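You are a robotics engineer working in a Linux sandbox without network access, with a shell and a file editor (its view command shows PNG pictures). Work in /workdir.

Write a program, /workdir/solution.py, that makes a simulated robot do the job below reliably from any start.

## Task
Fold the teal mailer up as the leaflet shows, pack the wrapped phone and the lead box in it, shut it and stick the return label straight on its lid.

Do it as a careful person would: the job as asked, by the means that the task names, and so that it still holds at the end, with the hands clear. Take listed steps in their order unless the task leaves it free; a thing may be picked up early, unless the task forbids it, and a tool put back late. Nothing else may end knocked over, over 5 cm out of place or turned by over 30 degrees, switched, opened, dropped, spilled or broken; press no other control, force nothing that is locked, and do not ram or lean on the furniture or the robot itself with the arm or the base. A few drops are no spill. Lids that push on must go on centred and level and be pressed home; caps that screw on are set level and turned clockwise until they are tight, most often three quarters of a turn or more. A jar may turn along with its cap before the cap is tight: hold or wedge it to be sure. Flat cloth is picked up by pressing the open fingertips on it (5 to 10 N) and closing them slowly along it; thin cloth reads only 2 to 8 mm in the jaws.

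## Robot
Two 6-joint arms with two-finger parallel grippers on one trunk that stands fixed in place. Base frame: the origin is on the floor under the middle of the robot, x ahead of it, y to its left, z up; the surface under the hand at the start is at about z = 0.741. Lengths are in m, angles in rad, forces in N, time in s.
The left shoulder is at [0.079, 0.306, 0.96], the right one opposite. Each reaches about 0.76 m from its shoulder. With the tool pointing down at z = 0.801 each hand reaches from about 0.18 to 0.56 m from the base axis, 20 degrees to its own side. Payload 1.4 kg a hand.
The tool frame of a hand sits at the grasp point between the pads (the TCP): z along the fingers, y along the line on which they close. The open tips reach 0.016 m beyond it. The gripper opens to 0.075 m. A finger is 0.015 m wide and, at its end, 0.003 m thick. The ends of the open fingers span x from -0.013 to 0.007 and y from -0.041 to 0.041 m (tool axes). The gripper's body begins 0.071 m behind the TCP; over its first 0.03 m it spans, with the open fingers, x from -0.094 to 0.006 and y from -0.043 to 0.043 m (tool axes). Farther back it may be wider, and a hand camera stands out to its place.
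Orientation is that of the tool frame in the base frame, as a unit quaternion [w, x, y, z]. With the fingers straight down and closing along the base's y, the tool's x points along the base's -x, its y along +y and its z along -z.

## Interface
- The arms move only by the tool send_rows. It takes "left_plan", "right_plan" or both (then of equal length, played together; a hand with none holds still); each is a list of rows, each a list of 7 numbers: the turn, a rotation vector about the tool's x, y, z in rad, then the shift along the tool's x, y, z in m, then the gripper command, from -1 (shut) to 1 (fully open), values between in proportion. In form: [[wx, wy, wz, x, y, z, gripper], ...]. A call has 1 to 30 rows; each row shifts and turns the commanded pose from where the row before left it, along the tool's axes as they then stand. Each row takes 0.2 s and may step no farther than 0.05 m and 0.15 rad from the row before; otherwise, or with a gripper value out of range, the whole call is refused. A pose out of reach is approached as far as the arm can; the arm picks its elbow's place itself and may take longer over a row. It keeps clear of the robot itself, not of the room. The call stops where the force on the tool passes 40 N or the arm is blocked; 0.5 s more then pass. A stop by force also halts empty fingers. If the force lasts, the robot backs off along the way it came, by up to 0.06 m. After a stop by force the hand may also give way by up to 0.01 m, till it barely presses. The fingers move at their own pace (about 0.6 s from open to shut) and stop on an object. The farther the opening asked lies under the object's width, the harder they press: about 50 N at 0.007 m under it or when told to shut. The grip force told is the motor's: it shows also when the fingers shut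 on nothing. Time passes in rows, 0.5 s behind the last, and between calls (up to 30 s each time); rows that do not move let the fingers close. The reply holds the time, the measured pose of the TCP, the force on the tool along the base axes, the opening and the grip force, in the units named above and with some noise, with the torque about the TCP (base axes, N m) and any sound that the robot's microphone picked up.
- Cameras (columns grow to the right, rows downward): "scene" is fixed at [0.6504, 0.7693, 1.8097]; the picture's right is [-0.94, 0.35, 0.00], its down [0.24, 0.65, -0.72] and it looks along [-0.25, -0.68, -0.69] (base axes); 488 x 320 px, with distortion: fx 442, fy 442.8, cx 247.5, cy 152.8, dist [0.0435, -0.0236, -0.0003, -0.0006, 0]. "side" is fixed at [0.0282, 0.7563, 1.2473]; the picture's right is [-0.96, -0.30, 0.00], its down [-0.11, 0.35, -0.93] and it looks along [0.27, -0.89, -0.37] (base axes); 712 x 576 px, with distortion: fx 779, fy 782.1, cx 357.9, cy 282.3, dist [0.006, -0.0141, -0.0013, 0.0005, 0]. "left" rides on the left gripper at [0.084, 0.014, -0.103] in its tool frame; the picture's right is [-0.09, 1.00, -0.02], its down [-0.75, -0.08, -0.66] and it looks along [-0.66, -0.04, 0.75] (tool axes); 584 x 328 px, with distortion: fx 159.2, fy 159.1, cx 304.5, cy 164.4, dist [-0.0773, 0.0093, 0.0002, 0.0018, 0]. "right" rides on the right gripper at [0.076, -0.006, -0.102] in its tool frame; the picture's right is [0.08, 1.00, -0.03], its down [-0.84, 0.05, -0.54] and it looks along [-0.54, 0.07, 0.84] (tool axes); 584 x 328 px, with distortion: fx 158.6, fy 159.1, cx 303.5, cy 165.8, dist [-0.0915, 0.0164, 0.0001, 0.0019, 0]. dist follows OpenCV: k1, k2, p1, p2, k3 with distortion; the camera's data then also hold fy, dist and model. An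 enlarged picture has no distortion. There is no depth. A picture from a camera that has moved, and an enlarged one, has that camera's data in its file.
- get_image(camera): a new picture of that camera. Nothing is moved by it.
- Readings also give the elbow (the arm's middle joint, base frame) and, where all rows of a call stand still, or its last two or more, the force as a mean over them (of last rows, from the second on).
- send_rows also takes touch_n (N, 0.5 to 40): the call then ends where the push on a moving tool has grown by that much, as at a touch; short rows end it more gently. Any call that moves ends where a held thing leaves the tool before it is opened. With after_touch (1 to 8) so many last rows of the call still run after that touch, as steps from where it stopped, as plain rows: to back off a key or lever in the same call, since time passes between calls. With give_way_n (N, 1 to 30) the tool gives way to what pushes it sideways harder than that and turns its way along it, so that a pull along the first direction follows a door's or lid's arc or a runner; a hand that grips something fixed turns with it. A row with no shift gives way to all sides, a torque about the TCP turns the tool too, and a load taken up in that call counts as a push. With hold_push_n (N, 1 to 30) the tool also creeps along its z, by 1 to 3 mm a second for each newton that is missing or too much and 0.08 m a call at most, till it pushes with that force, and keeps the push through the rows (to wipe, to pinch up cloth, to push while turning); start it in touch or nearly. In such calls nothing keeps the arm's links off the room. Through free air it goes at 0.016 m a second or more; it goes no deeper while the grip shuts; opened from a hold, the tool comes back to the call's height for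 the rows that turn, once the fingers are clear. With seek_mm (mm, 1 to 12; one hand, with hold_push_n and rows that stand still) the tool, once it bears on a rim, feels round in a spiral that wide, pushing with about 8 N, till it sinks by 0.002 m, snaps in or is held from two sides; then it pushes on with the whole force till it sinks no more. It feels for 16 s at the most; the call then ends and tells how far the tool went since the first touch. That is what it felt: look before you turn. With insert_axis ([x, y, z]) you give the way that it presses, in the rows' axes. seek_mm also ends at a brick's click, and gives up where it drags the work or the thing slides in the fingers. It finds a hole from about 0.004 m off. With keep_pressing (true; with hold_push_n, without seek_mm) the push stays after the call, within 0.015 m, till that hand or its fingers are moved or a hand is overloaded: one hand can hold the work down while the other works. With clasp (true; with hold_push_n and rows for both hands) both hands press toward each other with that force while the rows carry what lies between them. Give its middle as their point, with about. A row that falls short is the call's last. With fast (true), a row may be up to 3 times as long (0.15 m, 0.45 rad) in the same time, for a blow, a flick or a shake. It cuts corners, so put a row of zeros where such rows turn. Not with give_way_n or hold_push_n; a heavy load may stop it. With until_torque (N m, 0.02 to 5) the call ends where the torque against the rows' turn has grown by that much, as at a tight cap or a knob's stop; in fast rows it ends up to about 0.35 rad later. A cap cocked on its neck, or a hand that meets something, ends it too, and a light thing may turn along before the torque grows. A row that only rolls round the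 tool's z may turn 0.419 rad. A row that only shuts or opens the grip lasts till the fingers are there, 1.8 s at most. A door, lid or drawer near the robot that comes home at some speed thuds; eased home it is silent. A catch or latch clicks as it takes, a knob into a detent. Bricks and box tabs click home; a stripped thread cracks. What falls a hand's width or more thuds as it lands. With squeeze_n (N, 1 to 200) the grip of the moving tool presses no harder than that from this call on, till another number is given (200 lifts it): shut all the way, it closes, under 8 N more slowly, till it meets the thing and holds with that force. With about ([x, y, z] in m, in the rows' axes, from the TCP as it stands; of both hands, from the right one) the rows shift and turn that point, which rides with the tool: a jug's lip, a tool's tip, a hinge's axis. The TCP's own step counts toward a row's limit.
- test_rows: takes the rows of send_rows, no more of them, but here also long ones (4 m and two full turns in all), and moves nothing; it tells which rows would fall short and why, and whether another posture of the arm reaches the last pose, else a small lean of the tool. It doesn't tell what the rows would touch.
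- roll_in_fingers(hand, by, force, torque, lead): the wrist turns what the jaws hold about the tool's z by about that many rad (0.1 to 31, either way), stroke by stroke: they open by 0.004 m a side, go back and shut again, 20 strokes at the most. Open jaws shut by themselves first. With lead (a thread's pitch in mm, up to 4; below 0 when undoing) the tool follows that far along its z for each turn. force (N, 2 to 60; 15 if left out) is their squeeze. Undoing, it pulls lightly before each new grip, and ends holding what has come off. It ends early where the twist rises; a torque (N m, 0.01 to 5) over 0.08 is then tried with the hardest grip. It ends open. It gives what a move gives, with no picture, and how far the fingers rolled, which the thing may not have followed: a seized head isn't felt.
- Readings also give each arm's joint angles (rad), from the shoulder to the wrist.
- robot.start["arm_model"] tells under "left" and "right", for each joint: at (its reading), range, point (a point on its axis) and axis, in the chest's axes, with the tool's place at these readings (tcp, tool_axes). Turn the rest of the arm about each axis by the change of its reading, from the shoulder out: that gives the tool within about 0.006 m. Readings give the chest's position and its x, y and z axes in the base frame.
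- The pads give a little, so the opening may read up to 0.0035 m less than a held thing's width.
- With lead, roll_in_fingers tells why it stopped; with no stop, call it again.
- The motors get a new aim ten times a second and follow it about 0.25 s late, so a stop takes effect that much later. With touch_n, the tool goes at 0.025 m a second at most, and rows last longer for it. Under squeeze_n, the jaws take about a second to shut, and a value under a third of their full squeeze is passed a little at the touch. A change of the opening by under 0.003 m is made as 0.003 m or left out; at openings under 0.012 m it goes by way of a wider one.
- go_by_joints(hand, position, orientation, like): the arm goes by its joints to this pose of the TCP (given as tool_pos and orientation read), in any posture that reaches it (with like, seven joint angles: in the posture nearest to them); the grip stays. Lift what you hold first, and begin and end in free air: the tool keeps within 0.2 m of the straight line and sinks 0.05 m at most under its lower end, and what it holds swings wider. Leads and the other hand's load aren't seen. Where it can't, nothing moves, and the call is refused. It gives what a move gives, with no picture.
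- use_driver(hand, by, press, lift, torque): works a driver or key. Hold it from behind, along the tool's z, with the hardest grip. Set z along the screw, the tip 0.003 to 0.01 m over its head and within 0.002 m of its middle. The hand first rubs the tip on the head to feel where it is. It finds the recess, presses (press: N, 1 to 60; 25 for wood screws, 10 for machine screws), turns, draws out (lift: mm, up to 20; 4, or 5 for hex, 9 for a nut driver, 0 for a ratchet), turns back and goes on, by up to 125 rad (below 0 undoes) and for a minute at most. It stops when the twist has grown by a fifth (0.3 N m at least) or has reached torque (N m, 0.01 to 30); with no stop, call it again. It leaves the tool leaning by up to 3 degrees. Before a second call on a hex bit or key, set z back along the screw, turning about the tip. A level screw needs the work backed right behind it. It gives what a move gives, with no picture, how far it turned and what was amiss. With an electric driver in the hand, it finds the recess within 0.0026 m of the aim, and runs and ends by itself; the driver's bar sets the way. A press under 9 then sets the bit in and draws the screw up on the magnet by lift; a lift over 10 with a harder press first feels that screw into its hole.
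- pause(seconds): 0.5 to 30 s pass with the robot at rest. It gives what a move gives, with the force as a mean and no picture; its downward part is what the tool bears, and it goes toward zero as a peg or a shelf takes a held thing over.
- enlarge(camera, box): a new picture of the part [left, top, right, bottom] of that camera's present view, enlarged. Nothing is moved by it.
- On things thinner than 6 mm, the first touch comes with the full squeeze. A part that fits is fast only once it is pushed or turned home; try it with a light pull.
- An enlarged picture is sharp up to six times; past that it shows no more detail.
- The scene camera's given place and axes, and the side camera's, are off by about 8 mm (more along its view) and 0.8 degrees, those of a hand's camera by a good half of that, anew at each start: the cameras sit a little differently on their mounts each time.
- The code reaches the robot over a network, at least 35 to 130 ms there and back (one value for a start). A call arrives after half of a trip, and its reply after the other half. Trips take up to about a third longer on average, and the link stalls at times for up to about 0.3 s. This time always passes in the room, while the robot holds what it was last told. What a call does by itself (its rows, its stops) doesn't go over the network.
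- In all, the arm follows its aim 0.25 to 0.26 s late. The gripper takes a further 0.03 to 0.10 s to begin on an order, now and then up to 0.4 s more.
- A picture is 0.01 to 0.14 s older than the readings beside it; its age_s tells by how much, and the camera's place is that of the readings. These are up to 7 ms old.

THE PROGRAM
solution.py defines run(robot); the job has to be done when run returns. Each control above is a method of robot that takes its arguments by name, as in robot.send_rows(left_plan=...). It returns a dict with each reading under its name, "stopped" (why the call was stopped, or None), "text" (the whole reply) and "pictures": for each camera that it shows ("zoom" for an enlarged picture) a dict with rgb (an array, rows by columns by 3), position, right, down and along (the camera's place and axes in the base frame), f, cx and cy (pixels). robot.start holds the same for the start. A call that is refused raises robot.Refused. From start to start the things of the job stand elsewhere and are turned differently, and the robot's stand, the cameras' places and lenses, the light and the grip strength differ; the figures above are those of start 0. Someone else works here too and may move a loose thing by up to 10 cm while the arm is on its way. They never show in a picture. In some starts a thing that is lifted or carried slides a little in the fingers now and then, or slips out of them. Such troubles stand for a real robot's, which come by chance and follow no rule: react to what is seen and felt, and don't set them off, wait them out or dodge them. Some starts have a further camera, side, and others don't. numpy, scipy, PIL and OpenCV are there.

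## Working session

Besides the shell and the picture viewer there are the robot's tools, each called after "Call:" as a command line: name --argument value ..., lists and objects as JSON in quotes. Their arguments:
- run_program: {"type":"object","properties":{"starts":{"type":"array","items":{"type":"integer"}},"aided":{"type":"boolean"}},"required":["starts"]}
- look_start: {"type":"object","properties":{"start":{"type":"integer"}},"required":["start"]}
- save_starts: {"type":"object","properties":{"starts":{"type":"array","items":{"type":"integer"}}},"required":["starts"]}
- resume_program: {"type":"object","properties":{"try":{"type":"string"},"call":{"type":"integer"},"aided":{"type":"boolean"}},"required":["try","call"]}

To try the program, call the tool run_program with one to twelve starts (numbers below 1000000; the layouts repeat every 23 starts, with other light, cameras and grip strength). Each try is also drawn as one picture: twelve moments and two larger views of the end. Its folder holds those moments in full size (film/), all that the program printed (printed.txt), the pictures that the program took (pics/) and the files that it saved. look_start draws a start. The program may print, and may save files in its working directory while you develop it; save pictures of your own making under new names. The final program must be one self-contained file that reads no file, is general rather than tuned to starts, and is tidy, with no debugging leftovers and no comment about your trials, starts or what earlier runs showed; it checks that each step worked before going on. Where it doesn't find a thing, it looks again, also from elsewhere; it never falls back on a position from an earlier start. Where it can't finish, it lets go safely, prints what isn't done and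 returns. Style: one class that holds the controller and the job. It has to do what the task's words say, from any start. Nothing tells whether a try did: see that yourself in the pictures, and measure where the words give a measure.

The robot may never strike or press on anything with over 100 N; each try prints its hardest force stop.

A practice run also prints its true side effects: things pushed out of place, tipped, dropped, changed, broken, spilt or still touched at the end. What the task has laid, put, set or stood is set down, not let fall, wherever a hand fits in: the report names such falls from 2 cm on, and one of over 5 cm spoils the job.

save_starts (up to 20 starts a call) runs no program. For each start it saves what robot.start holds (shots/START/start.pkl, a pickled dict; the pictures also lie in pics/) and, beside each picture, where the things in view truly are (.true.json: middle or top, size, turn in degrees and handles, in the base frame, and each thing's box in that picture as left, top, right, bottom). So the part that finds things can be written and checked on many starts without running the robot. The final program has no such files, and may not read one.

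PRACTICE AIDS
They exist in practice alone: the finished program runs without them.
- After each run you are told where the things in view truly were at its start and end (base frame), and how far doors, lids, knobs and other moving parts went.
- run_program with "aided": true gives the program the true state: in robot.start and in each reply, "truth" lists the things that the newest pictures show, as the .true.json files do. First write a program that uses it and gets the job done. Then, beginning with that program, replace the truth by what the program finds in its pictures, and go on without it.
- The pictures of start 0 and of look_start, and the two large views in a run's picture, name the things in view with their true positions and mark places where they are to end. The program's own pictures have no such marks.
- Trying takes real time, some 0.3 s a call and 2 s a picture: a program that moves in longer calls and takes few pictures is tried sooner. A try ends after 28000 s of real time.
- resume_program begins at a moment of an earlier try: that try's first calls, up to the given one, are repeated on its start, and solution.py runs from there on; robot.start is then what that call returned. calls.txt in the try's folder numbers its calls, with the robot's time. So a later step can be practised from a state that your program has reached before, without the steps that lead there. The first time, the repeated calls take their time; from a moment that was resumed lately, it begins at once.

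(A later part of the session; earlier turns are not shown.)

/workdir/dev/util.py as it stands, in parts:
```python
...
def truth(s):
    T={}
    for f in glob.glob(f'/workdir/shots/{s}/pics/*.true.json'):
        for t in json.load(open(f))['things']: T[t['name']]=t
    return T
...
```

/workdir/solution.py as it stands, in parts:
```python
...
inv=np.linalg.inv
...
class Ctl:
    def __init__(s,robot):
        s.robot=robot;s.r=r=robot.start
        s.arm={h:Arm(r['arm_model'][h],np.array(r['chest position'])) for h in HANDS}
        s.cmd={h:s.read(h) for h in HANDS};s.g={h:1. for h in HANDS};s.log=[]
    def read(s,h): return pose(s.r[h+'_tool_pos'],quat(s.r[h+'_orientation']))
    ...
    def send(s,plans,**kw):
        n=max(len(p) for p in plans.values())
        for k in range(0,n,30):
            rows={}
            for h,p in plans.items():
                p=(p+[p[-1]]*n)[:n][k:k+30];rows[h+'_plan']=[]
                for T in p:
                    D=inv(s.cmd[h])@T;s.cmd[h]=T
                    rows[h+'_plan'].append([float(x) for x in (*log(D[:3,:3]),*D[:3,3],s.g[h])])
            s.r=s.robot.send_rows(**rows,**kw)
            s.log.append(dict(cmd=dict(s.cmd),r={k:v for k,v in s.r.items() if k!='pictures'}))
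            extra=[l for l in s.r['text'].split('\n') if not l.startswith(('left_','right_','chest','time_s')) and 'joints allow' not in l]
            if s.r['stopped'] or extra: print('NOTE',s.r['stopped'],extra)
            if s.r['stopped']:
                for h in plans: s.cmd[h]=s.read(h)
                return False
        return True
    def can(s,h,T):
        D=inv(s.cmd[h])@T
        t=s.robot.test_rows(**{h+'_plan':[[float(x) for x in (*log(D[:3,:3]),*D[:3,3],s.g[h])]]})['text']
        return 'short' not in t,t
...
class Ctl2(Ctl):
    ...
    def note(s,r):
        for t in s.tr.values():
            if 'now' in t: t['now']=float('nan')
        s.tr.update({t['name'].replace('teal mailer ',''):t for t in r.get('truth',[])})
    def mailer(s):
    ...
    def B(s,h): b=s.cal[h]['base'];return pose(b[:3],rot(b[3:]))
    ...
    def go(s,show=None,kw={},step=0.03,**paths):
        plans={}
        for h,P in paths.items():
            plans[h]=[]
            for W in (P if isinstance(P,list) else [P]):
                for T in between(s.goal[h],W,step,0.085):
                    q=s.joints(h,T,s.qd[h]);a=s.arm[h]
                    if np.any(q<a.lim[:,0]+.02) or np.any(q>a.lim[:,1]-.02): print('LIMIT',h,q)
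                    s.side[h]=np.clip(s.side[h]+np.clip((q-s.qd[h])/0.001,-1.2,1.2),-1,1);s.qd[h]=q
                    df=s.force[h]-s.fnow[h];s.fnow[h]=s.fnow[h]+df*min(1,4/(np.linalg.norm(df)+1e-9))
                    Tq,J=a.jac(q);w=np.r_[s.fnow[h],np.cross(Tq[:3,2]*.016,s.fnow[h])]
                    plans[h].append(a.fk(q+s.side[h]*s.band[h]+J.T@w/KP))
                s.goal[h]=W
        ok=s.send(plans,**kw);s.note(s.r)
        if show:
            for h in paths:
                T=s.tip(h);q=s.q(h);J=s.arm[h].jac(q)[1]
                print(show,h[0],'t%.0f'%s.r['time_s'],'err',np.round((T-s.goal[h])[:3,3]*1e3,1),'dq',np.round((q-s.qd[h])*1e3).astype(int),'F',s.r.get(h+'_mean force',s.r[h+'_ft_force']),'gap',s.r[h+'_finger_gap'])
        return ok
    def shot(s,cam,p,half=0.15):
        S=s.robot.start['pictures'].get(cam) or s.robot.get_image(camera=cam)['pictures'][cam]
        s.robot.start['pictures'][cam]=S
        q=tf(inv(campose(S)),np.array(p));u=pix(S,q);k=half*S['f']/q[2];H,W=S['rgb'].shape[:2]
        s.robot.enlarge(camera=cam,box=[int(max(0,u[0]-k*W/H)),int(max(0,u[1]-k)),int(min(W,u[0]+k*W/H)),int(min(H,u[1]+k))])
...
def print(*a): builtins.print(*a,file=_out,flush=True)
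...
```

View /workdir/view/a.png

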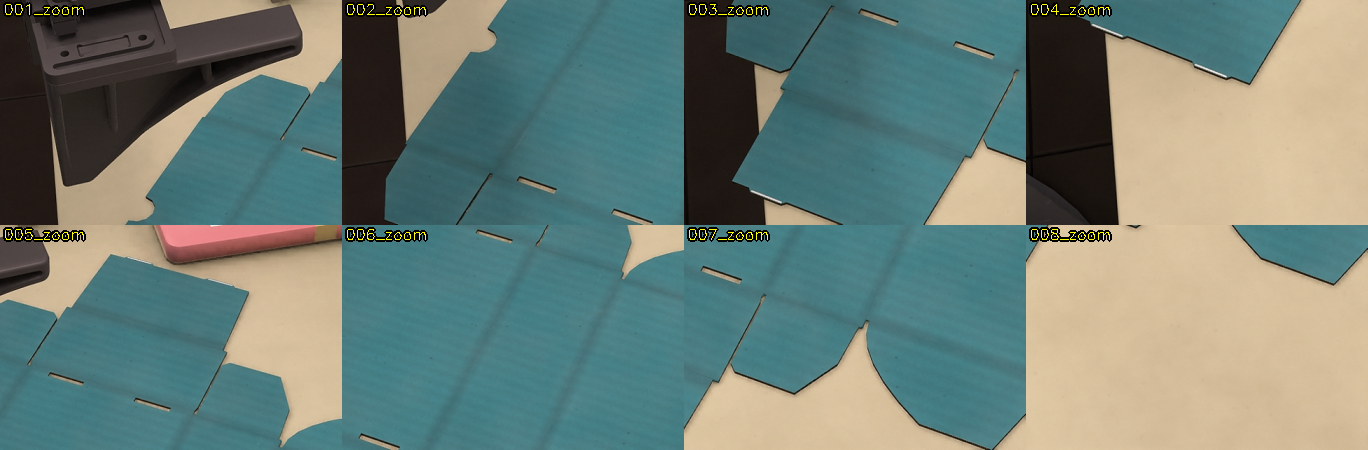

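```bash
mkdir -p /workdir/src; cd /workdir/src; cat > a_head.py <<'EOF'
"""Fold the teal mailer, pack it, shut it and stick the return label on its lid.

Lengths are in mm and angles in degrees, except joint angles and rotation vectors (rad).
The mailer's frame lies in the middle of its base: u to the right, v toward the lid, w up.
A hand's pose is that of the point between its fingertips.
"""
from collections import namedtuple
from itertools import product
from types import SimpleNamespace

import cv2
import numpy as np
from numpy.linalg import inv, norm
from scipy.optimize import least_squares
from scipy.spatial.transform import Rotation

# ---------------------------------------------------------------- geometry


def sin(degrees):
    return np.sin(np.radians(degrees))


def cos(degrees):
    return np.cos(np.radians(degrees))


def rot(vector):
    return cv2.Rodrigues(np.array(vector, float))[0]


def log(matrix):
    return Rotation.from_matrix(matrix).as_rotvec()


def rx(degrees):
    return rot([np.radians(degrees), 0, 0])


def ry(degrees):
    return rot([0, np.radians(degrees), 0])


def rz(degrees):
    return rot([0, 0, np.radians(degrees)])


def pose(place=(0, 0, 0), axes=np.eye(3)):
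    frame = np.eye(4)
    frame[:3, :3], frame[:3, 3] = axes, place
    return frame


def twist(six):
    return pose(six[:3], rot(six[3:6]))


def untwist(frame):
    return np.r_[frame[:3, 3], log(frame[:3, :3])]


def apply(frame, points):
    return np.asarray(points, float) @ frame[:3, :3].T + frame[:3, 3]


def squared(axes):
    """The rotation nearest to three rounded axes."""
    left, _, right = np.linalg.svd(np.array(axes, float).T)
    return left @ right


def heading(frame):
    return np.degrees(np.arctan2(frame[1, 0], frame[0, 0]))


def wrap(degrees, period=360):
    return (degrees + period / 2) % period - period / 2


def blend(first, second, share):
    turn = log(first[:3, :3].T @ second[:3, :3])
    return pose(first[:3, 3] + share * (second - first)[:3, 3], first[:3, :3] @ rot(share * turn))


def raised(frame, height):
    return pose((0, 0, height)) @ frame


# ---------------------------------------------------------------- the robot

HANDS = ("left", "right")
SIDE = {"left": -1, "right": 1}
OTHER = {"left": "right", "right": "left"}
JOINTS = [0, 1, 3, 4, 5, 6]
TIP = pose((0, 0, 16))
OPEN = 75
DOWN = np.array([[0., -1, 0], [-1, 0, 0], [0, 0, -1]])  # in u, v, w: the camera toward the robot
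STIFFNESS = np.array([80, 80, 80, 10, 10, 10]) * 1e3  # N mm / rad
DEAD_BAND = np.array([7, 19, 13, 12, 14, 13]) * 1e-3  # rad by which friction holds a joint back
LAG = np.array([0, 0, 0, 0.45, 0.45, 0.45])  # rows by which the wrist trails the other joints
LINK_MASS = np.array([1.47, 0.98, 0.47, 0.4, 0.6])
# Usual size of an arm's errors: joint zeros, sag per N m, gear scale, backlash, camera mount.
ERROR_SIZE = np.array([[0.03] * 6, [0.003] * 3 + [0.02] * 3, [0.008] * 6, [0.002] * 6,
                       [4] * 3 + [0.008] * 3])

Aim = namedtuple("Aim", "pose gap push", defaults=(None, (0, 0, 0)))
View = namedtuple("View", "pose f centre rgb teal")

# ---------------------------------------------------------------- the mailer

CARD = 0.75  # half the card's thickness
Panel = namedtuple("Panel", "parent hinge outward outline")


def cut_blank():
    """The panels of the flat blank, parents first."""
    def across(half):
        return half + [(-u, v) for u, v in half[::-1]]

    def along(half):
        return half + [(u, -v) for u, v in half[::-1]]

    ear = [(88.5, 58.5), (135.8, 58.5), (140, 62.6), (140, 96.5), (114.8, 110.5), (88.5, 112.2)]
    wing = [(82.5, 116.6), (91, 117.7), (99.3, 121.5), (107.5, 128.1), (115.7, 136.9), (124, 148.6),
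            (132.3, 162.6), (132.3, 201.3), (82.5, 219.3)]
    front = [(88.5, -56), (88.5, -113.6), (10.5, -113.6), (9, -108.5), (5.2, -104.5), (1, -103.2)]
    tuck = [(78.3, 224), (78.3, 255), (76.8, 263.3), (72.6, 270.1), (65.7, 274.7), (57.5, 276.3)]
    panels = {
        "base": Panel(None, (0, 0), (0, 0), across([(90.8, -56), (90.8, 56)])),
        "front wall": Panel("base", (0, -56), (0, -1), across(front)),
        "back wall": Panel("base", (0, 56), (0, 1), across([(88.5, 56), (88.5, 114)])),
        "lid": Panel("back wall", (0, 114), (0, 1), across([(82.5, 114), (82.5, 224)])),
        "tuck flap": Panel("lid", (0, 224), (0, 1), across(tuck))}
    for side, sign in SIDE.items():
        for name, parent, outline in (
                ("front ear", "front wall", [(u, -v) for u, v in ear]),
                ("back ear", "back wall", ear),
                ("lid wing", "lid", wing),
                ("outer wall", "base", along([(90.8, 56.7), (148.7, 56.7)])),
                ("wall top", side + " outer wall", along([(148.7, 53.8), (153.6, 53.8)])),
                ("inner wall", side + " wall top", along([(153.6, 53.5), (209.4, 50.5)]))):
            outline = [(sign * u, v) for u, v in outline]
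            panels[f"{side} {name}"] = Panel(parent, outline[0], (sign, 0), outline)
    return panels


PANELS = cut_blank()
NAMES = list(PANELS)


def panel_frames(folds):
    """For each panel, the motion that takes it from the flat blank to where the folds put it."""
    frames = {None: np.eye(4)}
    for name, panel in PANELS.items():
        turn = rot(np.radians(folds.get(name, 0)) * np.array([panel.outward[1], -panel.outward[0], 0]))
        hinge = np.array([*panel.hinge, 0])
        frames[name] = frames[panel.parent] @ pose(hinge - turn @ hinge, turn)
    return np.array([frames[name] for name in NAMES])


def hangs_on(name, other):
    return name is not None and (name == other or hangs_on(PANELS[name].parent, other))


def draw_blank():
    chart = np.full((1200, 1200), 255, np.uint8)
    for index, panel in enumerate(PANELS.values()):
        cv2.fillPoly(chart, [np.int32(np.round(np.array(panel.outline) * 2 + 600))], index)
    return chart


CHART = draw_blank()
CARRIES = np.array([[hangs_on(name, other) for name in NAMES] for other in NAMES])


def panel_at(points):
    """The index of the panel at points of the flat blank, 255 beside it."""
    cell = np.clip(points[..., :2] * 2 + 600.5, 0, 1199).astype(int)
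    return CHART[cell[..., 1], cell[..., 0]]


def sample_edges(spacing=5):
    """Points on the panels' outlines: place, tangent, outward normal, panel, hinge (0 if cut)."""
    rows = []
    for index, panel in enumerate(PANELS.values()):
        corners = np.c_[panel.outline, np.zeros(len(panel.outline))]
        sense = np.sign(cv2.contourArea(np.float32(panel.outline), True))
        for start, end in zip(corners, np.roll(corners, -1, 0)):
            count = int(norm(end - start) / spacing)
            for k in range(count):
                place = start + (end - start) * (k + 0.5) / count
                tangent = (end - start) / norm(end - start)
                outward = sense * np.cross(tangent, [0, 0, 1])
                beyond = int(panel_at(place + outward))
                rows.append((place, tangent, outward, index, 0 if beyond == 255 else max(index, beyond)))
    return SimpleNamespace(**dict(zip(("place", "tangent", "outward", "panel", "hinge"),
                                      map(np.array, zip(*rows)))))


EDGES = sample_edges()


class Unfinished(Exception):
    """A step of the job could not be done."""


class Packer:
    """The controller of both arms, their sight, and the job."""

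    def __init__(self, robot):
        self.robot = robot
        self.reply = robot.start
        self.arms = {}
        for hand in HANDS:
            self.set_up_arm(hand)
        self.box = pose((360, -40, 741), rz(-90))
        self.folds = dict.fromkeys(NAMES, 0.0)

EOF
cat > b_ctl.py <<'EOF'
    # ------------------------------------------------------------ kinematics

    def set_up_arm(self, hand):
        model = self.reply["arm_model"][hand]
        chest = np.array(self.reply["chest position"])
        axes = np.array(model["axis"])[JOINTS]
        camera = self.robot.get_image(camera=hand)["pictures"][hand]
        self.arms[hand] = SimpleNamespace(
            zero=np.array(model["at"])[JOINTS], limits=np.array(model["range"])[JOINTS].T,
            points=1e3 * (np.array(model["point"])[JOINTS] + chest), axes=axes / norm(axes, axis=1)[:, None],
            tool=pose(1e3 * (model["tcp"] + chest), squared(model["tool_axes"])) @ TIP,
            mount=inv(self.read_pose(hand)) @ self.camera_pose(camera),
            lens=(camera["f"], np.array([camera["cx"], camera["cy"]]), np.array(camera["rgb"].shape[1::-1])),
            errors=np.zeros((5, 6)), base=np.eye(4), gap=OPEN)
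        self.resync(hand)

    def read_pose(self, hand):
        w, x, y, z = self.reply[hand + "_orientation"]
        axes = Rotation.from_quat([x, y, z, w]).as_matrix()
        return pose(1e3 * np.array(self.reply[hand + "_tool_pos"]), axes) @ TIP

    def read_joints(self, hand):
        return np.array(self.reply[hand + "_joint angles"])[JOINTS]

    def resync(self, hand):
        """Take the arm's measured state as the commanded one, as the robot does after a stop."""
        arm = self.arms[hand]
        arm.command, arm.joints = self.read_pose(hand), self.read_joints(hand)
        arm.sense, arm.push = np.zeros(6), np.zeros(3)
        arm.goal = self.tip(hand)

    def chain(self, hand, joints):
        """The pose of an ideal arm's hand, and a point and the direction of each joint's axis."""
        arm = self.arms[hand]
        turn, shift, points, axes = np.eye(3), np.zeros(3), np.zeros((6, 3)), np.zeros((6, 3))
        for i in range(6):
            points[i], axes[i] = turn @ arm.points[i] + shift, turn @ arm.axes[i]
            turn = turn @ rot(arm.axes[i] * (joints[i] - arm.zero[i]))
            shift = points[i] - turn @ arm.points[i]
        return pose(shift, turn) @ arm.tool, points, axes

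    def jacobian(self, hand, joints):
        frame, points, axes = self.chain(hand, joints)
        return np.vstack([np.cross(axes, frame[:3, 3] - points).T, axes.T])

    def error_terms(self, hand, joints, sense):
        """What the joints' errors are proportional to: one, load, travel, way of the last move."""
        frame, points, axes = self.chain(hand, joints)
        centres = np.vstack([(points[1:-1] + points[2:]) / 2, apply(frame, (-40, 0, -106))])
        load = np.zeros(6)
        for i in range(1, 6):
            moment = LINK_MASS[i - 1:] @ (centres[i - 1:] - points[i])
            load[i] = 9.81e-3 * (axes[i, 1] * moment[0] - axes[i, 0] * moment[1])
        return np.array([np.ones(6), load, joints - self.arms[hand].zero, sense])

    def tip(self, hand, joints=None):
        """Where the hand truly is at these joint readings (the present ones if left out)."""
        arm = self.arms[hand]
        joints = self.read_joints(hand) if joints is None else joints
        offsets = (arm.errors[:4] * self.error_terms(hand, joints, arm.sense)).sum(0)
        return arm.base @ self.chain(hand, joints + offsets)[0]

    def solve(self, hand, goal, joints=None):
        """Joint readings that put the hand at a pose; at a joint's limit the orientation gives way."""
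        arm = self.arms[hand]
        low, high = arm.limits[0] + 0.05, arm.limits[1] - 0.05
        if joints is None:
            out = goal[:3, 3] - 180 * goal[:3, 2] - arm.points[0]
            swing = -np.arctan2(out[1], out[0])
            roll = np.radians(wrap(heading(goal) - 180)) + swing
            joints = np.clip([swing, 0.4, 1.8, 0.6, 1.57, roll], low, high)
        weight = np.array([1, 1, 1, 30, 30, 30])
        for _ in range(30):
            now = self.tip(hand, joints)
            miss = weight * np.r_[(goal - now)[:3, 3], log(goal[:3, :3] @ now[:3, :3].T)]
            slope = weight[:, None] * self.jacobian(hand, joints)
            for _ in range(2):
                step = np.linalg.solve(slope.T @ slope + np.eye(6), slope.T @ miss)
                slope = slope * ~((joints <= low) & (step < 0) | (joints >= high) & (step > 0))
            joints = np.clip(joints + step / max(1, abs(step).max() / 0.4), low, high)
            if abs(step).max() < 1e-3:
                break
        return joints

    def shortfall(self, hand, goal):
        """By how many mm plus degrees the hand would miss a pose."""
        miss = untwist(inv(goal) @ self.tip(hand, self.solve(hand, goal)))
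        return norm(miss[:3]) + np.degrees(norm(miss[3:]))

    # ------------------------------------------------------------ motion

    def move(self, hand, *aims, speed=100):
        return self.move_both({hand: aims}, speed)

    def move_both(self, paths, speed=100):
        """Take hands through aims on straight lines, in step; False if the robot stopped on the way."""
        tracks = {hand: [] for hand in paths}
        for aims in zip(*paths.values()):
            legs = {hand: aim if isinstance(aim, Aim) else Aim(aim) for hand, aim in zip(paths, aims)}
            count = max(self.row_count(hand, aim, speed) for hand, aim in legs.items())
            for hand, aim in legs.items():
                tracks[hand] += self.track(hand, aim, count)
        return self.send({hand: self.commands(hand, track) for hand, track in tracks.items()})

    def row_count(self, hand, aim, speed):
        arm = self.arms[hand]
        change = untwist(inv(arm.goal) @ aim.pose)
        closing = 0 if aim.gap is None else abs(aim.gap - arm.gap)
        return int(np.ceil(max(0.5, norm(change[:3]) / (0.2 * speed), closing / min(20, 0.4 * speed),
                               norm(change[3:]) / min(0.13, 0.05 + speed / 2500), norm(aim.push - arm.push) / 4)))

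    def track(self, hand, aim, count):
        """Joints, their step, the extra command against friction and load, and the gap, row by row."""
        arm = self.arms[hand]
        start, first = arm.goal, arm.joints
        gap = arm.gap if aim.gap is None else aim.gap
        wide = norm(log(start[:3, :3].T @ aim.pose[:3, :3])) > 1.2
        last = self.solve(hand, aim.pose) if wide else None
        rows = []
        for share in np.arange(1, count + 1) / count:
            goal = blend(start, aim.pose, share)
            if wide and share < 1:
                goal[:3, :3] = self.tip(hand, first + share * (last - first))[:3, :3]
            step = self.solve(hand, goal, arm.joints) - arm.joints if not np.allclose(start, aim.pose) else np.zeros(6)
            arm.joints = arm.joints + step
            arm.sense = np.clip(arm.sense + np.clip(step / 0.0015, -1.2, 1.2), -1, 1)
            push = arm.push + share * (aim.push - arm.push)
            extra = arm.sense * DEAD_BAND + push @ self.jacobian(hand, arm.joints)[:3] / STIFFNESS
            rows.append((arm.joints, step, extra, arm.gap + share * (gap - arm.gap)))
        arm.goal, arm.gap, arm.push = aim.pose, gap, np.array(aim.push, float)
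        return rows

    def commands(self, hand, track):
        """Commanded joints and gaps; the wrist is led by its lag, and each call is eased out."""
        rows = []
        for k, (joints, step, extra, gap) in enumerate(track):
            if k == len(track) - 1 or len(rows) % 30 == 28:
                rows += [(joints + extra - (0.3 - LAG * 2 / 3) * step, gap), (joints + extra, gap)]
            else:
                rows.append((joints + extra + LAG * (step + track[k + 1][1]) / 2, gap))
        return rows

    def send(self, plans):
        """Play commanded joints and gaps as rows."""
        rows = {hand: [] for hand in plans}
        for steps in zip(*plans.values()):
            ends = {}
            for hand, (joints, _) in zip(plans, steps):
                low, high = self.arms[hand].limits
                ends[hand] = self.chain(hand, np.clip(joints, low + 0.015, high - 0.015))[0] @ inv(TIP)
            starts = {hand: self.arms[hand].command @ inv(TIP) for hand in plans}
            changes = [untwist(inv(starts[hand]) @ ends[hand]) for hand in plans]
            parts = 1 + int(max(max(norm(c[:3]) / 49, norm(c[3:]) / 0.149) for c in changes))
            for hand, (_, gap) in zip(plans, steps):
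                stops = [blend(starts[hand], ends[hand], k / parts) for k in range(parts + 1)]
                for before, after in zip(stops, stops[1:]):
                    change = untwist(inv(before) @ after)
                    rows[hand].append(np.r_[change[3:], change[:3] / 1e3, 2 * gap / OPEN - 1].clip(-1, 1).tolist())
                self.arms[hand].command = ends[hand] @ TIP
        for k in range(0, max(map(len, rows.values())), 30):
            self.reply = self.robot.send_rows(**{hand + "_plan": rows[hand][k:k + 30] for hand in plans})
            if self.reply["stopped"]:
                for hand in plans:
                    self.resync(hand)
                return False
        return True

    def settle(self, hand, tolerance=1.2):
        """Work off what friction has left between a free hand and its goal."""
        arm = self.arms[hand]
        trim = np.zeros(6)
        for _ in range(4):
            miss = arm.joints - self.read_joints(hand)
            if norm(self.jacobian(hand, arm.joints)[:3] @ miss) < tolerance:
                break
            sense = np.where(abs(miss) > 0.002, np.sign(miss), arm.sense)
            trim = np.where(sense == arm.sense, trim + 0.8 * miss * (abs(miss) > 0.002), 0)
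            arm.sense = sense
            self.send({hand: [(arm.joints + sense * DEAD_BAND + trim, arm.gap)] * 2})

    def grip(self, hand, gap):
        arm = self.arms[hand]
        return self.move(hand, Aim(arm.goal, gap, arm.push))

    def wait(self, seconds):
        self.reply = self.robot.pause(seconds=seconds)

    def at(self, hand, u, v, w, out=0, back=0, roll=0, gap=0, finger=0, push=(0, 0, 0)):
        """An aim in the mailer's frame, mirrored for the left hand, so that u runs to the hand's own side.

        The wrist leans by `out` to that side and by `back` toward the front; `roll` turns the camera
        to that side. The place is that of the outer (finger 1) or inner (-1) pad's end, or of their middle.
        """
        sign = SIDE[hand]
        frame = self.box @ pose((sign * u, v, w), ry(sign * out) @ rx(back) @ rz(sign * roll) @ DOWN)
        return Aim(frame @ pose((0, -sign * finger * gap / 2, 0)), gap,
                   self.box[:3, :3] @ np.multiply(push, (sign, 1, 1)))

    def fly(self, hand, aim, height):
        """Go up to a height over the table, across, and down to an aim."""
        start, level = self.arms[hand].goal, self.box[2, 3] + height
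        over = [raised(frame, max(0, level - frame[2, 3])) for frame in (start, aim.pose)]
        return self.move(hand, over[0], Aim(over[1], aim.gap), aim, speed=200)

    def rest_pose(self, hand):
        sign = SIDE[hand]
        return pose((330, -30 - 290 * sign, self.box[2, 3] + 210), rz(-90) @ ry(20 * sign) @ rx(10) @ DOWN)

    def park(self, hand):
        self.fly(hand, Aim(self.rest_pose(hand)), 180)

EOF
cat > c_see.py <<'EOF'
    # ------------------------------------------------------------ sight

    @staticmethod
    def camera_pose(picture):
        return pose(1e3 * np.array(picture["position"]), squared([picture[k] for k in ("right", "down", "along")]))

    def eye(self, hand):
        arm = self.arms[hand]
        return self.tip(hand) @ arm.mount @ twist(arm.errors[4])

    def view(self, hand, points=None):
        """An undistorted picture from a hand's camera, enlarged to hold the given points."""
        f, centre, size = self.arms[hand].lens
        middle, half = size / 2, size / 2
        if points is not None:
            seen = apply(inv(self.eye(hand)), points)
            pixels = np.clip(f * seen[:, :2] / np.maximum(seen[:, 2:], 10) + centre, 0, size)
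            half = size * np.clip(((np.ptp(pixels, axis=0) / 2 + 12) / size).max(), 0.1, 0.5)
            middle = np.clip((pixels.min(0) + pixels.max(0)) / 2, half, size - half)
        box = np.round(np.r_[middle - half, middle + half]).astype(int).tolist()
        picture = self.robot.enlarge(camera=hand, box=box)["pictures"]["zoom"]
        rgb = cv2.GaussianBlur(picture["rgb"].astype(np.float32), (0, 0), 0.7)
        return View(self.eye(hand), picture["f"], np.array([picture["cx"], picture["cy"]]), rgb,
                    rgb @ np.float32([-1.25, 0.5, 0.5]))

    @staticmethod
    def project(view, points):
        seen = apply(inv(view.pose), points)
        return view.f * seen[..., :2] / np.maximum(seen[..., 2:], 1) + view.centre

    @staticmethod
    def sample(image, pixels, outside=np.nan):
        """An image's values at an array of pixels."""
        grid = np.float32(pixels).reshape(-1, pixels.shape[-2], 2)
        values = cv2.remap(image, grid, None, cv2.INTER_LINEAR, borderValue=(outside,) * 3)
        return values.reshape(pixels.shape[:-1] + image.shape[2:])

    @staticmethod
    def teal_mask(view):
        return view.teal > 5 + 0.2 * view.rgb[..., 1:].mean(2)

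    def outline(self, names=NAMES, box=None, folds=None):
        """Points along the edges of some of the mailer's panels."""
        chosen = np.isin(EDGES.panel, [NAMES.index(name) for name in names])
        frames = ((self.box if box is None else box) @ panel_frames(self.folds if folds is None else folds))
        frames = frames[EDGES.panel[chosen]]
        return np.einsum("nij,nj->ni", frames[:, :3, :3], EDGES.place[chosen]) + frames[:, :3, 3]

    def visible_edges(self, view, box, folds):
        """The edge points that a view should show: places, pixels, outward normals there, panels."""
        frames = box @ panel_frames(folds)
        back = inv(frames)
        eyes = (back @ view.pose[:, 3])[:, :3]
        face = np.sign(eyes[EDGES.panel, 2])
        bent = np.array([folds[name] for name in NAMES])[EDGES.hinge] > 35
        broad = abs(eyes[EDGES.panel, 2]) > 0.15 * norm(eyes[EDGES.panel] - EDGES.place, axis=1)
        keep = broad & ((EDGES.hinge == 0) | bent & (face < 0))
        panel = EDGES.panel[keep]
        axes = frames[panel, :3, :3]
        place, tangent, outward = (np.einsum("nij,nj->ni", axes, vectors[keep])
                                   for vectors in (EDGES.place, EDGES.tangent, EDGES.outward))
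        place += frames[panel, :3, 3] + CARD * face[keep, None] * axes[:, :, 2]
        local = place @ back[:, :3, :3].transpose(0, 2, 1) + back[:, None, :3, 3]
        share = eyes[:, None, 2] / (eyes[:, None, 2] - local[..., 2] + 1e-9)
        pierced = panel_at(eyes[:, None] + share[..., None] * (local - eyes[:, None]))
        hidden = ((share > 0) & (share < 0.997) & (pierced == np.arange(len(NAMES))[:, None])).any(0)
        pixel = self.project(view, place)
        normal = (self.project(view, place + tangent) - pixel)[:, ::-1] * (1, -1)
        normal *= np.sign(((self.project(view, place + outward) - pixel) * normal).sum(1))[:, None]
        normal /= norm(normal, axis=1)[:, None] + 1e-9
        keep = ~hidden & (pixel > 3).all(1) & (pixel < np.array(view.teal.shape[::-1]) - 4).all(1)
        return place[keep], pixel[keep], normal[keep], panel[keep]

    def edge_strength(self, view, pixel, normal, reach):
        """How much the picture looks like a teal panel's edge at offsets along the normals."""
        offsets = np.arange(-reach - 2, reach + 2.01, 0.5)
        line = pixel[:, None] + offsets[:, None] * normal[:, None]
        aside = normal[:, None, ::-1] * (1.5, -1.5)
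        teal = sum(self.sample(view.teal, line + k * aside) for k in (-1, 0, 1)) / 3
        inside = teal[:, :-8]
        drop = (teal[:, 2:-6] + teal[:, 3:-5] - teal[:, 5:-3] - teal[:, 6:-2]) / 2
        strength = np.nan_to_num(np.maximum(drop, -0.5 * drop))
        return offsets[4:-4], strength, np.nan_to_num(inside)

    def fit(self, views, box, folds, hinges=(), slack=(15, 15, 1, 0.002, 0.002, 0.1), reaches=(16, 10, 6, 4, 3)):
        """Pull the mailer's pose and some of its folds onto the edges in the views."""
        spread = np.r_[slack, [10] * len(hinges)]
        total, folds = np.zeros(len(spread)), dict(folds)
        result = SimpleNamespace(box=box, folds=folds, count=0, share=0, information=None)
        for reach in reaches:
            matches = [self.match_edges(view, box, folds, hinges, reach) for view in views]
            slope, miss, found = (np.concatenate(part) for part in zip(*matches))
            if found.sum() < 15:
                return result
            step = np.zeros(len(spread))
            for width in (1, 0.5, 0.25, 0.2):
                weight = found / (1 + ((miss - slope @ step) / (width * reach)) ** 2) ** 2
                information = slope.T @ (slope * weight[:, None])
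                step = np.linalg.solve(information + np.diag(spread ** -2.0),
                                       slope.T @ (weight * miss) - total / spread ** 2)
            total += step
            box = box @ twist(step)
            for name, change in zip(hinges, step[6:]):
                folds[name] += change
        close = found & (abs(miss - slope @ step) < 1.5)
        return SimpleNamespace(box=box, folds=folds, count=close.sum(), share=close.mean(), information=information)

    def match_edges(self, view, box, folds, hinges, reach):
        """For each visible edge point: its pixel's rates of change, the offset of its edge, whether one was found."""
        place, pixel, normal, panel = self.visible_edges(view, box, folds)
        if not len(place):
            return np.zeros((0, 6 + len(hinges))), np.zeros(0), np.zeros(0, bool)
        offsets, strength, inside = self.edge_strength(view, pixel, normal, reach)
        peak = (strength[:, 1:-1] >= strength[:, :-2]) & (strength[:, 1:-1] > strength[:, 2:])
        contrast = (strength / (abs(inside) + 15) * (inside > 6))[:, 1:-1] * peak
        best = (np.minimum(contrast, 0.3) * (1 - 0.5 * abs(offsets[1:-1]) / reach)).argmax(1)
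        rows = np.arange(len(best))
        before, top, after = (strength[rows, best + k] for k in range(3))
        miss = offsets[best + 1] + np.clip(0.25 * (before - after) / np.minimum(before - 2 * top + after, -1e-6), -1, 1)
        motions = [np.broadcast_to(axis, place.shape) for axis in box[:3, :3].T]
        motions += [np.cross(axis, place - box[:3, 3]) for axis in box[:3, :3].T]
        frames = box @ panel_frames(folds)
        for name in hinges:
            index, (_, hinge, outward, _) = NAMES.index(name), PANELS[name]
            axis = np.radians(frames[index, :3, :3] @ (outward[1], -outward[0], 0))
            motions.append(np.cross(axis, place - apply(frames[index], (*hinge, 0))) * CARRIES[index, panel, None])
        moved = self.project(view, place + 1e-4 * np.array(motions))
        return 1e4 * ((moved - pixel) * normal).sum(2).T, miss, contrast[rows, best] > 0.07

    def search(self, views, box, reach, turn):
        """The place near a pose where the mailer, folded as it is, best covers the teal in the views."""
        grid = np.array(list(product(np.arange(-205, 210, 15), np.arange(-110, 280, 15), [0])), float)
        grid = grid[panel_at(grid) < 255]
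        frames = panel_frames(self.folds)[panel_at(grid)]
        skin = np.einsum("nij,nj->ni", frames[:, :3, :3], grid) + frames[:, :3, 3]
        masks = [np.float32(np.where(self.teal_mask(view), 1, 0.5 * (view.rgb.max(2) < 60))) for view in views]
        for _ in range(3):
            shifts = np.array(list(product(*[np.linspace(-reach, reach, 13)] * 2, [0])))
            options = []
            for angle in np.linspace(-turn, turn, 11):
                turned = box @ pose(axes=rz(angle))
                points = apply(turned, skin) + shifts[:, None]
                cover = sum(self.sample(mask, self.project(view, points), 0.5).mean(1)
                            for view, mask in zip(views, masks))
                options.append((cover.max(), pose(shifts[cover.argmax()]) @ turned))
            box = max(options, key=lambda option: option[0])[1]
            reach, turn = reach / 4, turn / 3.5
        return box

    def scan(self, views, name, low, high):
        """The fold of one hinge, within a range, that the views support best."""
        angles, scores = np.arange(low, high + 1, 2.0), []
        for angle in angles:
            score = 0
            for view in views:
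                _, pixel, normal, panel = self.visible_edges(view, self.box, {**self.folds, name: angle})
                mine = CARRIES[NAMES.index(name), panel]
                if mine.any():
                    _, strength, inside = self.edge_strength(view, pixel[mine], normal[mine], 3)
                    score += (np.minimum((strength / (abs(inside) + 15) * (inside > 6)).max(1), 0.2) - 0.07).sum()
            scores.append(score)
        return angles[np.convolve(scores, [1, 2, 1], "same").argmax()]

    def look(self, ranges=None, hands=HANDS):
        """Find the mailer anew, and the folds of the hinges for which ranges are given."""
        ranges = ranges or {}
        extremes = [{**self.folds, **{name: span[k] for name, span in ranges.items()}} for k in (0, 1)]
        points = np.vstack([self.outline(folds=folds) for folds in extremes])
        views = [self.view(hand, points) for hand in hands]
        self.interpret(views, ranges)

    def interpret(self, views, ranges):
        self.folds.update({name: np.mean(span) for name, span in ranges.items()})
        loose = [name for name in NAMES if self.folds[name] > 8 and name not in ranges]
        found = self.fit(views, self.box, self.folds, loose + list(ranges))
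        self.box = self.level(found.box)
        for name, span in ranges.items():
            self.folds[name] = self.scan(views, name, *span)
        found = self.fit(views, self.box, self.folds, loose + list(ranges), reaches=(8, 5, 3))
        self.box, self.folds = self.level(found.box), found.folds
        return found

    def level(self, box):
        return pose((*box[:2, 3], self.box[2, 3]), rz(heading(box)))

    # ------------------------------------------------------------ calibration

    def sight_blank(self, hand, guess):
        """The flat blank's pose as one hand's camera sees it, with what is needed to calibrate by it."""
        view = self.view(hand, apply(guess, 1.25 * EDGES.place))
        slack = (50, 50, 50, 0.1, 0.1, 0.2)
        found = self.fit([view], guess, self.folds, slack=slack, reaches=(30, 20, 12, 8, 5, 3, 3))
        if found.share < 0.6:
            again = self.fit([view], self.search([view], guess, 130, 40), self.folds, slack=slack,
                             reaches=(30, 20, 12, 8, 5, 3, 3))
            found = max(found, again, key=lambda result: result.count)
        if found.count < 100 or found.share < 0.45:
            return None
        joints = self.read_joints(hand)
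        noise = 0.3 * inv(found.information) + np.diag([0.3] * 3 + [0.001] * 3) ** 2
        return SimpleNamespace(box=found.box, seen=inv(view.pose) @ found.box, joints=joints,
                               terms=self.error_terms(hand, joints, self.arms[hand].sense),
                               weight=np.linalg.cholesky(inv(noise)).T)

    def fit_errors(self, hand, sights):
        """The arm's errors and the blank's pose that explain the sights best, and each sight's misfit."""
        arm = self.arms[hand]

        def unpack(x):
            return x[:30].reshape(5, 6) * ERROR_SIZE, self.box @ twist(x[30:] * (50, 50, 50, 0.003, 0.003, 0.2))

        def misfits(x):
            errors, box = unpack(x)
            mount = arm.mount @ twist(errors[4])
            eyes = [self.chain(hand, s.joints + (errors[:4] * s.terms).sum(0))[0] @ mount for s in sights]
            return np.array([s.weight @ untwist(inv(eye @ s.seen) @ box) for eye, s in zip(eyes, sights)])

        x = np.zeros(36)
        for loss in ("linear", "soft_l1"):
            x = least_squares(lambda x: np.r_[misfits(x).ravel(), x], x, loss=loss, f_scale=3, max_nfev=6).x
        return (*unpack(x), np.sqrt((misfits(x) ** 2).mean(1)))

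    def calibrate(self):
        """Find the blank, and each arm's errors from views of it in many postures."""
        self.move_both({hand: [self.rest_pose(hand)] for hand in HANDS}, 200)
        self.box = self.search([self.view(hand) for hand in HANDS], self.box, 240, 70)
        postures = [(130, 60, 150, 20, 0, 0), (190, 20, 75, 10, 0, 30), (60, 40, 110, -5, 5, 0),
                    (0, 70, 130, 10, 30, -15), (70, 110, 150, 35, 25, 10), (60, 50, 100, 55, 10, 0),
                    (150, 70, 80, 50, -15, 20), (60, 70, 140, 35, -20, 70), (120, 60, 90, 10, 0, 95),
                    (40, 40, 150, 10, 30, 80), (110, 20, 90, 25, 45, 60), (170, 60, 170, 25, 10, 40)]
        blanks = {}
        for hand in HANDS:
            sign, sights = SIDE[hand], []
            anchor = np.array([np.clip(self.box[0, 3], 320, 420), np.clip(self.box[1, 3], -80, 30), self.box[2, 3]])
            for k, (u, v, w, out, back, roll) in enumerate(postures):
                axes = rz(-90) @ ry(sign * out) @ rx(back) @ rz(sign * roll) @ DOWN
                goal = pose(anchor + (v, -sign * u, w), axes)
                self.move(hand, Aim(goal, 0), goal, speed=200)
                sight = self.sight_blank(hand, sights[-1].box if sights else self.box)
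                sights += [sight] if sight else []
            self.park(hand)
            self.arms[hand].errors, blanks[hand], misfit = self.fit_errors(hand, sights)
            self.note("cal", hand, len(sights), misfit.round(1), untwist(blanks[hand]).round(3))
        middle = blend(blanks["left"], blanks["right"], 0.5)
        self.box = pose(middle[:3, 3], rz(heading(middle)))
        for hand, arm in self.arms.items():
            arm.base = self.box @ inv(blanks[hand])
            arm.goal = self.tip(hand, arm.joints)

EOF
cat > dev.py <<'EOF'


# ================================================================ development harness
import pickle, base64, zlib, time, sys, traceback
np.set_printoptions(suppress=True, linewidth=220, precision=1)
OUT = open('out.txt', 'w')
def short(n): return ''.join(w[0] for w in n.split()) if 'wing' not in n else n[0]+'W'
class Spy:
    def __init__(s, robot): s.r = robot; s.n = 0; s.truth = {}; s.fresh = set(); s.take(robot.start); s.t = robot.start['time_s']
    def take(s, r, moved=True):
        if moved: s.fresh = set()
        for t in r.get('truth', []):
            n = t['name'].replace('teal mailer ', ''); s.truth[n] = t; s.fresh.add(n)
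    def __getattr__(s, k):
        f = getattr(s.r, k)
        if k in ('start', 'Refused'): return f
        def g(**kw):
            r = f(**kw); s.n += 1; s.take(r, k not in ('enlarge', 'get_image', 'test_rows')); s.t = r.get('time_s', s.t)
            if k in ('send_rows', 'go_by_joints', 'pause'):
                extra = [l for l in r['text'].split('\n') if not l.startswith(('left_', 'right_', 'chest', 'time_s')) and 'joints allow' not in l]
                if extra: print('  !! call', s.n, 't%.0f' % s.t, [a for a in kw if 'plan' in a], 'STOP' if r['stopped'] else '', ' '.join(extra)[:330], file=OUT, flush=True)
            return r
        return g
class Dev(Packer):
    saved = []
    def note(s, *a): print('[%d t%.0f c%.0f]' % (s.robot.n, s.robot.t, time.process_time()), *a, file=OUT, flush=True)
    def true_box(s):
        m = s.robot.truth['teal mailer']; return pose(1e3*np.array(m['centre']), rz(m['yaw']))
    def report(s, tag=''):
        R = s.robot
        f = ' '.join('%s=%.0f%s' % (short(n), s.folds[n], '(%.0f)' % R.truth[n]['now'] if n in R.fresh else '') for n in NAMES[1:] if abs(s.folds[n]) > 2 or n in R.fresh and abs(R.truth[n]['now']) > 2)
        e = ''
        if 'teal mailer' in R.fresh:
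            if not hasattr(s, 'G'): s.G = s.box[:3, 3] - s.true_box()[:3, 3]; s.note('gauge', s.G)
            e = 'err %s %.1f tilt %s' % ((s.box[:2, 3] - s.G[:2] - s.true_box()[:2, 3]).round(), heading(s.box) - heading(s.true_box()), R.truth['teal mailer']['tilt'])
        s.note(tag, s.box[:2, 3].round(), '%.1f' % heading(s.box), e, f)
    def interpret(s, views, ranges):
        before = dict(box=s.box, folds=dict(s.folds), ranges=ranges, n=s.robot.n, views=[(v.pose, v.f, v.centre, cv2.imencode('.png', v.rgb.round().astype(np.uint8))[1]) for v in views], truth={n: s.robot.truth[n] for n in s.robot.fresh})
        r = Packer.interpret(s, views, ranges)
        pickle.dump(dict(before, after=(s.box, s.folds)), open('look%04d.pkl' % s.robot.n, 'wb'))
        s.report('look %d %.2f' % (r.count, r.share)); return r
    def view(s, hand, points=None):
        v = Packer.view(s, hand, points)
        if KEEP: pickle.dump(dict(view=(v.pose, v.f, v.centre, cv2.imencode('.png', v.rgb.round().astype(np.uint8))[1]), box=s.box, folds=s.folds, truth=s.robot.truth), open('view%04d.pkl' % s.robot.n, 'wb'))
        return v
    def where(s, hand, tag=''):
        m = [SIDE[hand], 1, 1]; B = inv(s.box)
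        s.note(tag, hand[0], 'tip', apply(B, s.tip(hand)[:3, 3])*m, 'miss', B[:3, :3] @ (s.tip(hand) - s.arms[hand].goal)[:3, 3]*m, 'rot %.0f' % np.degrees(norm(untwist(inv(s.tip(hand)) @ s.arms[hand].goal)[3:])), 'F', B[:3, :3] @ s.reply[hand+'_ft_force']*m, 'gap %.1f' % (1e3*s.reply[hand+'_finger_gap']),
               ' '.join('%s=%.1f' % (short(n), s.robot.truth[n]['now']) for n in NAMES[1:] if n in s.robot.fresh and abs(s.robot.truth[n]['now']) > .3))
    def shot(s, cam='side', half=170, p=None):
        S = s.cams.get(cam)
        if S is None: return
        q = apply(inv(s.camera_pose(S)), apply(s.box, (0, 20, 60)) if p is None else p); u = S['f']*q[:2]/q[2] + (S['cx'], S['cy']); k = half*S['f']/q[2]; H, W = S['shape']
        s.robot.enlarge(camera=cam, box=[int(max(0, u[0]-k*W/H)), int(max(0, u[1]-k)), int(min(W, u[0]+k*W/H)), int(min(H, u[1]+k))])
    def checkpoint(s, name):
        d = {k: v for k, v in s.__dict__.items() if k not in ('robot', 'reply')}
        pickle.dump(dict(d=d, n=s.robot.n, key=s.reply['left_joint angles']+s.reply['right_joint angles']), open('ck_%s.pkl' % name, 'wb')); s.note('== checkpoint', name, 'call', s.robot.n)
def run(robot):
    spy = Spy(robot); stages = STAGES
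    if RESUME:
        key = np.array(robot.start['left_joint angles']+robot.start['right_joint angles'])
        ck = min(pickle.loads(zlib.decompress(base64.b64decode(RESUME))), key=lambda c: abs(key-c['key']).max())
        job = Dev.__new__(Dev); job.__dict__.update(ck['d']); job.robot = spy; job.reply = robot.start; spy.n = ck['n']
    else:
        job = Dev(spy); job.cams = {k: dict({a: b for a, b in v.items() if a != 'rgb'}, shape=v['rgb'].shape[:2]) for k, v in robot.start['pictures'].items()}
    try:
        for name in stages:
            getattr(job, name)(); job.wait(0.5); job.checkpoint(name)
    except Exception:
        job.note('FAILED', traceback.format_exc()[-900:])
EOF
cat > build.py <<'EOF'
#!/usr/bin/env python3
# build.py stage1,stage2 [resume: runprefix(es) checkpointname] ; env KEEP=1 saves all views
import sys,glob,os,pickle,zlib,base64
os.chdir('/workdir/src')
src=''.join(open(f).read() for f in sorted(glob.glob('[a-z]_*.py')))
res=''
if len(sys.argv)>2:
    cks=[]
    for p in sys.argv[2].split(','):
        for f in sorted(glob.glob(f'/workdir/runs/{p}*/ck_{sys.argv[3]}.pkl')):
            cks.append(pickle.load(open(f,'rb')));print(f.split('/')[3],'call',cks[-1]['n'])
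    res=base64.b64encode(zlib.compress(pickle.dumps(cks))).decode()
open('/workdir/solution.py','w').write(src+open('dev.py').read()+f"STAGES={sys.argv[1].split(',')!r}\nKEEP={os.environ.get('KEEP','')!r}\nRESUME={res!r}\n")
open('/workdir/src/lib.py','w').write(src)
compile(open('/workdir/solution.py').read(),'solution.py','exec')
EOF
chmod +x build.py
cat > x_exp.py <<'EOF'
    def t1(self):
        self.report()
        self.look()
        for hand in HANDS:
            for u,v,out,back in ((60,0,0,0),(60,0,30,25),(180,20,10,0)):
                self.fly(hand,self.at(hand,u,v,15,out,back),60);self.where(hand,'fly');self.settle(hand);self.where(hand,'settled')
                self.move(hand,self.at(hand,u,v,1,out,back),self.at(hand,u,v,1,out,back,push=(0,0,-4)),speed=30);self.where(hand,'4N')
                self.move(hand,self.at(hand,u,v,1,out,back,push=(0,0,-14)),speed=30);self.where(hand,'14N')
                self.look(hands=[hand])
            self.park(hand)
        self.view('right',apply(self.box,[(-100,350,0),(250,350,250)]))

EOF
KEEP=1 ./build.py calibrate,t1
```

```text
(no output)
```

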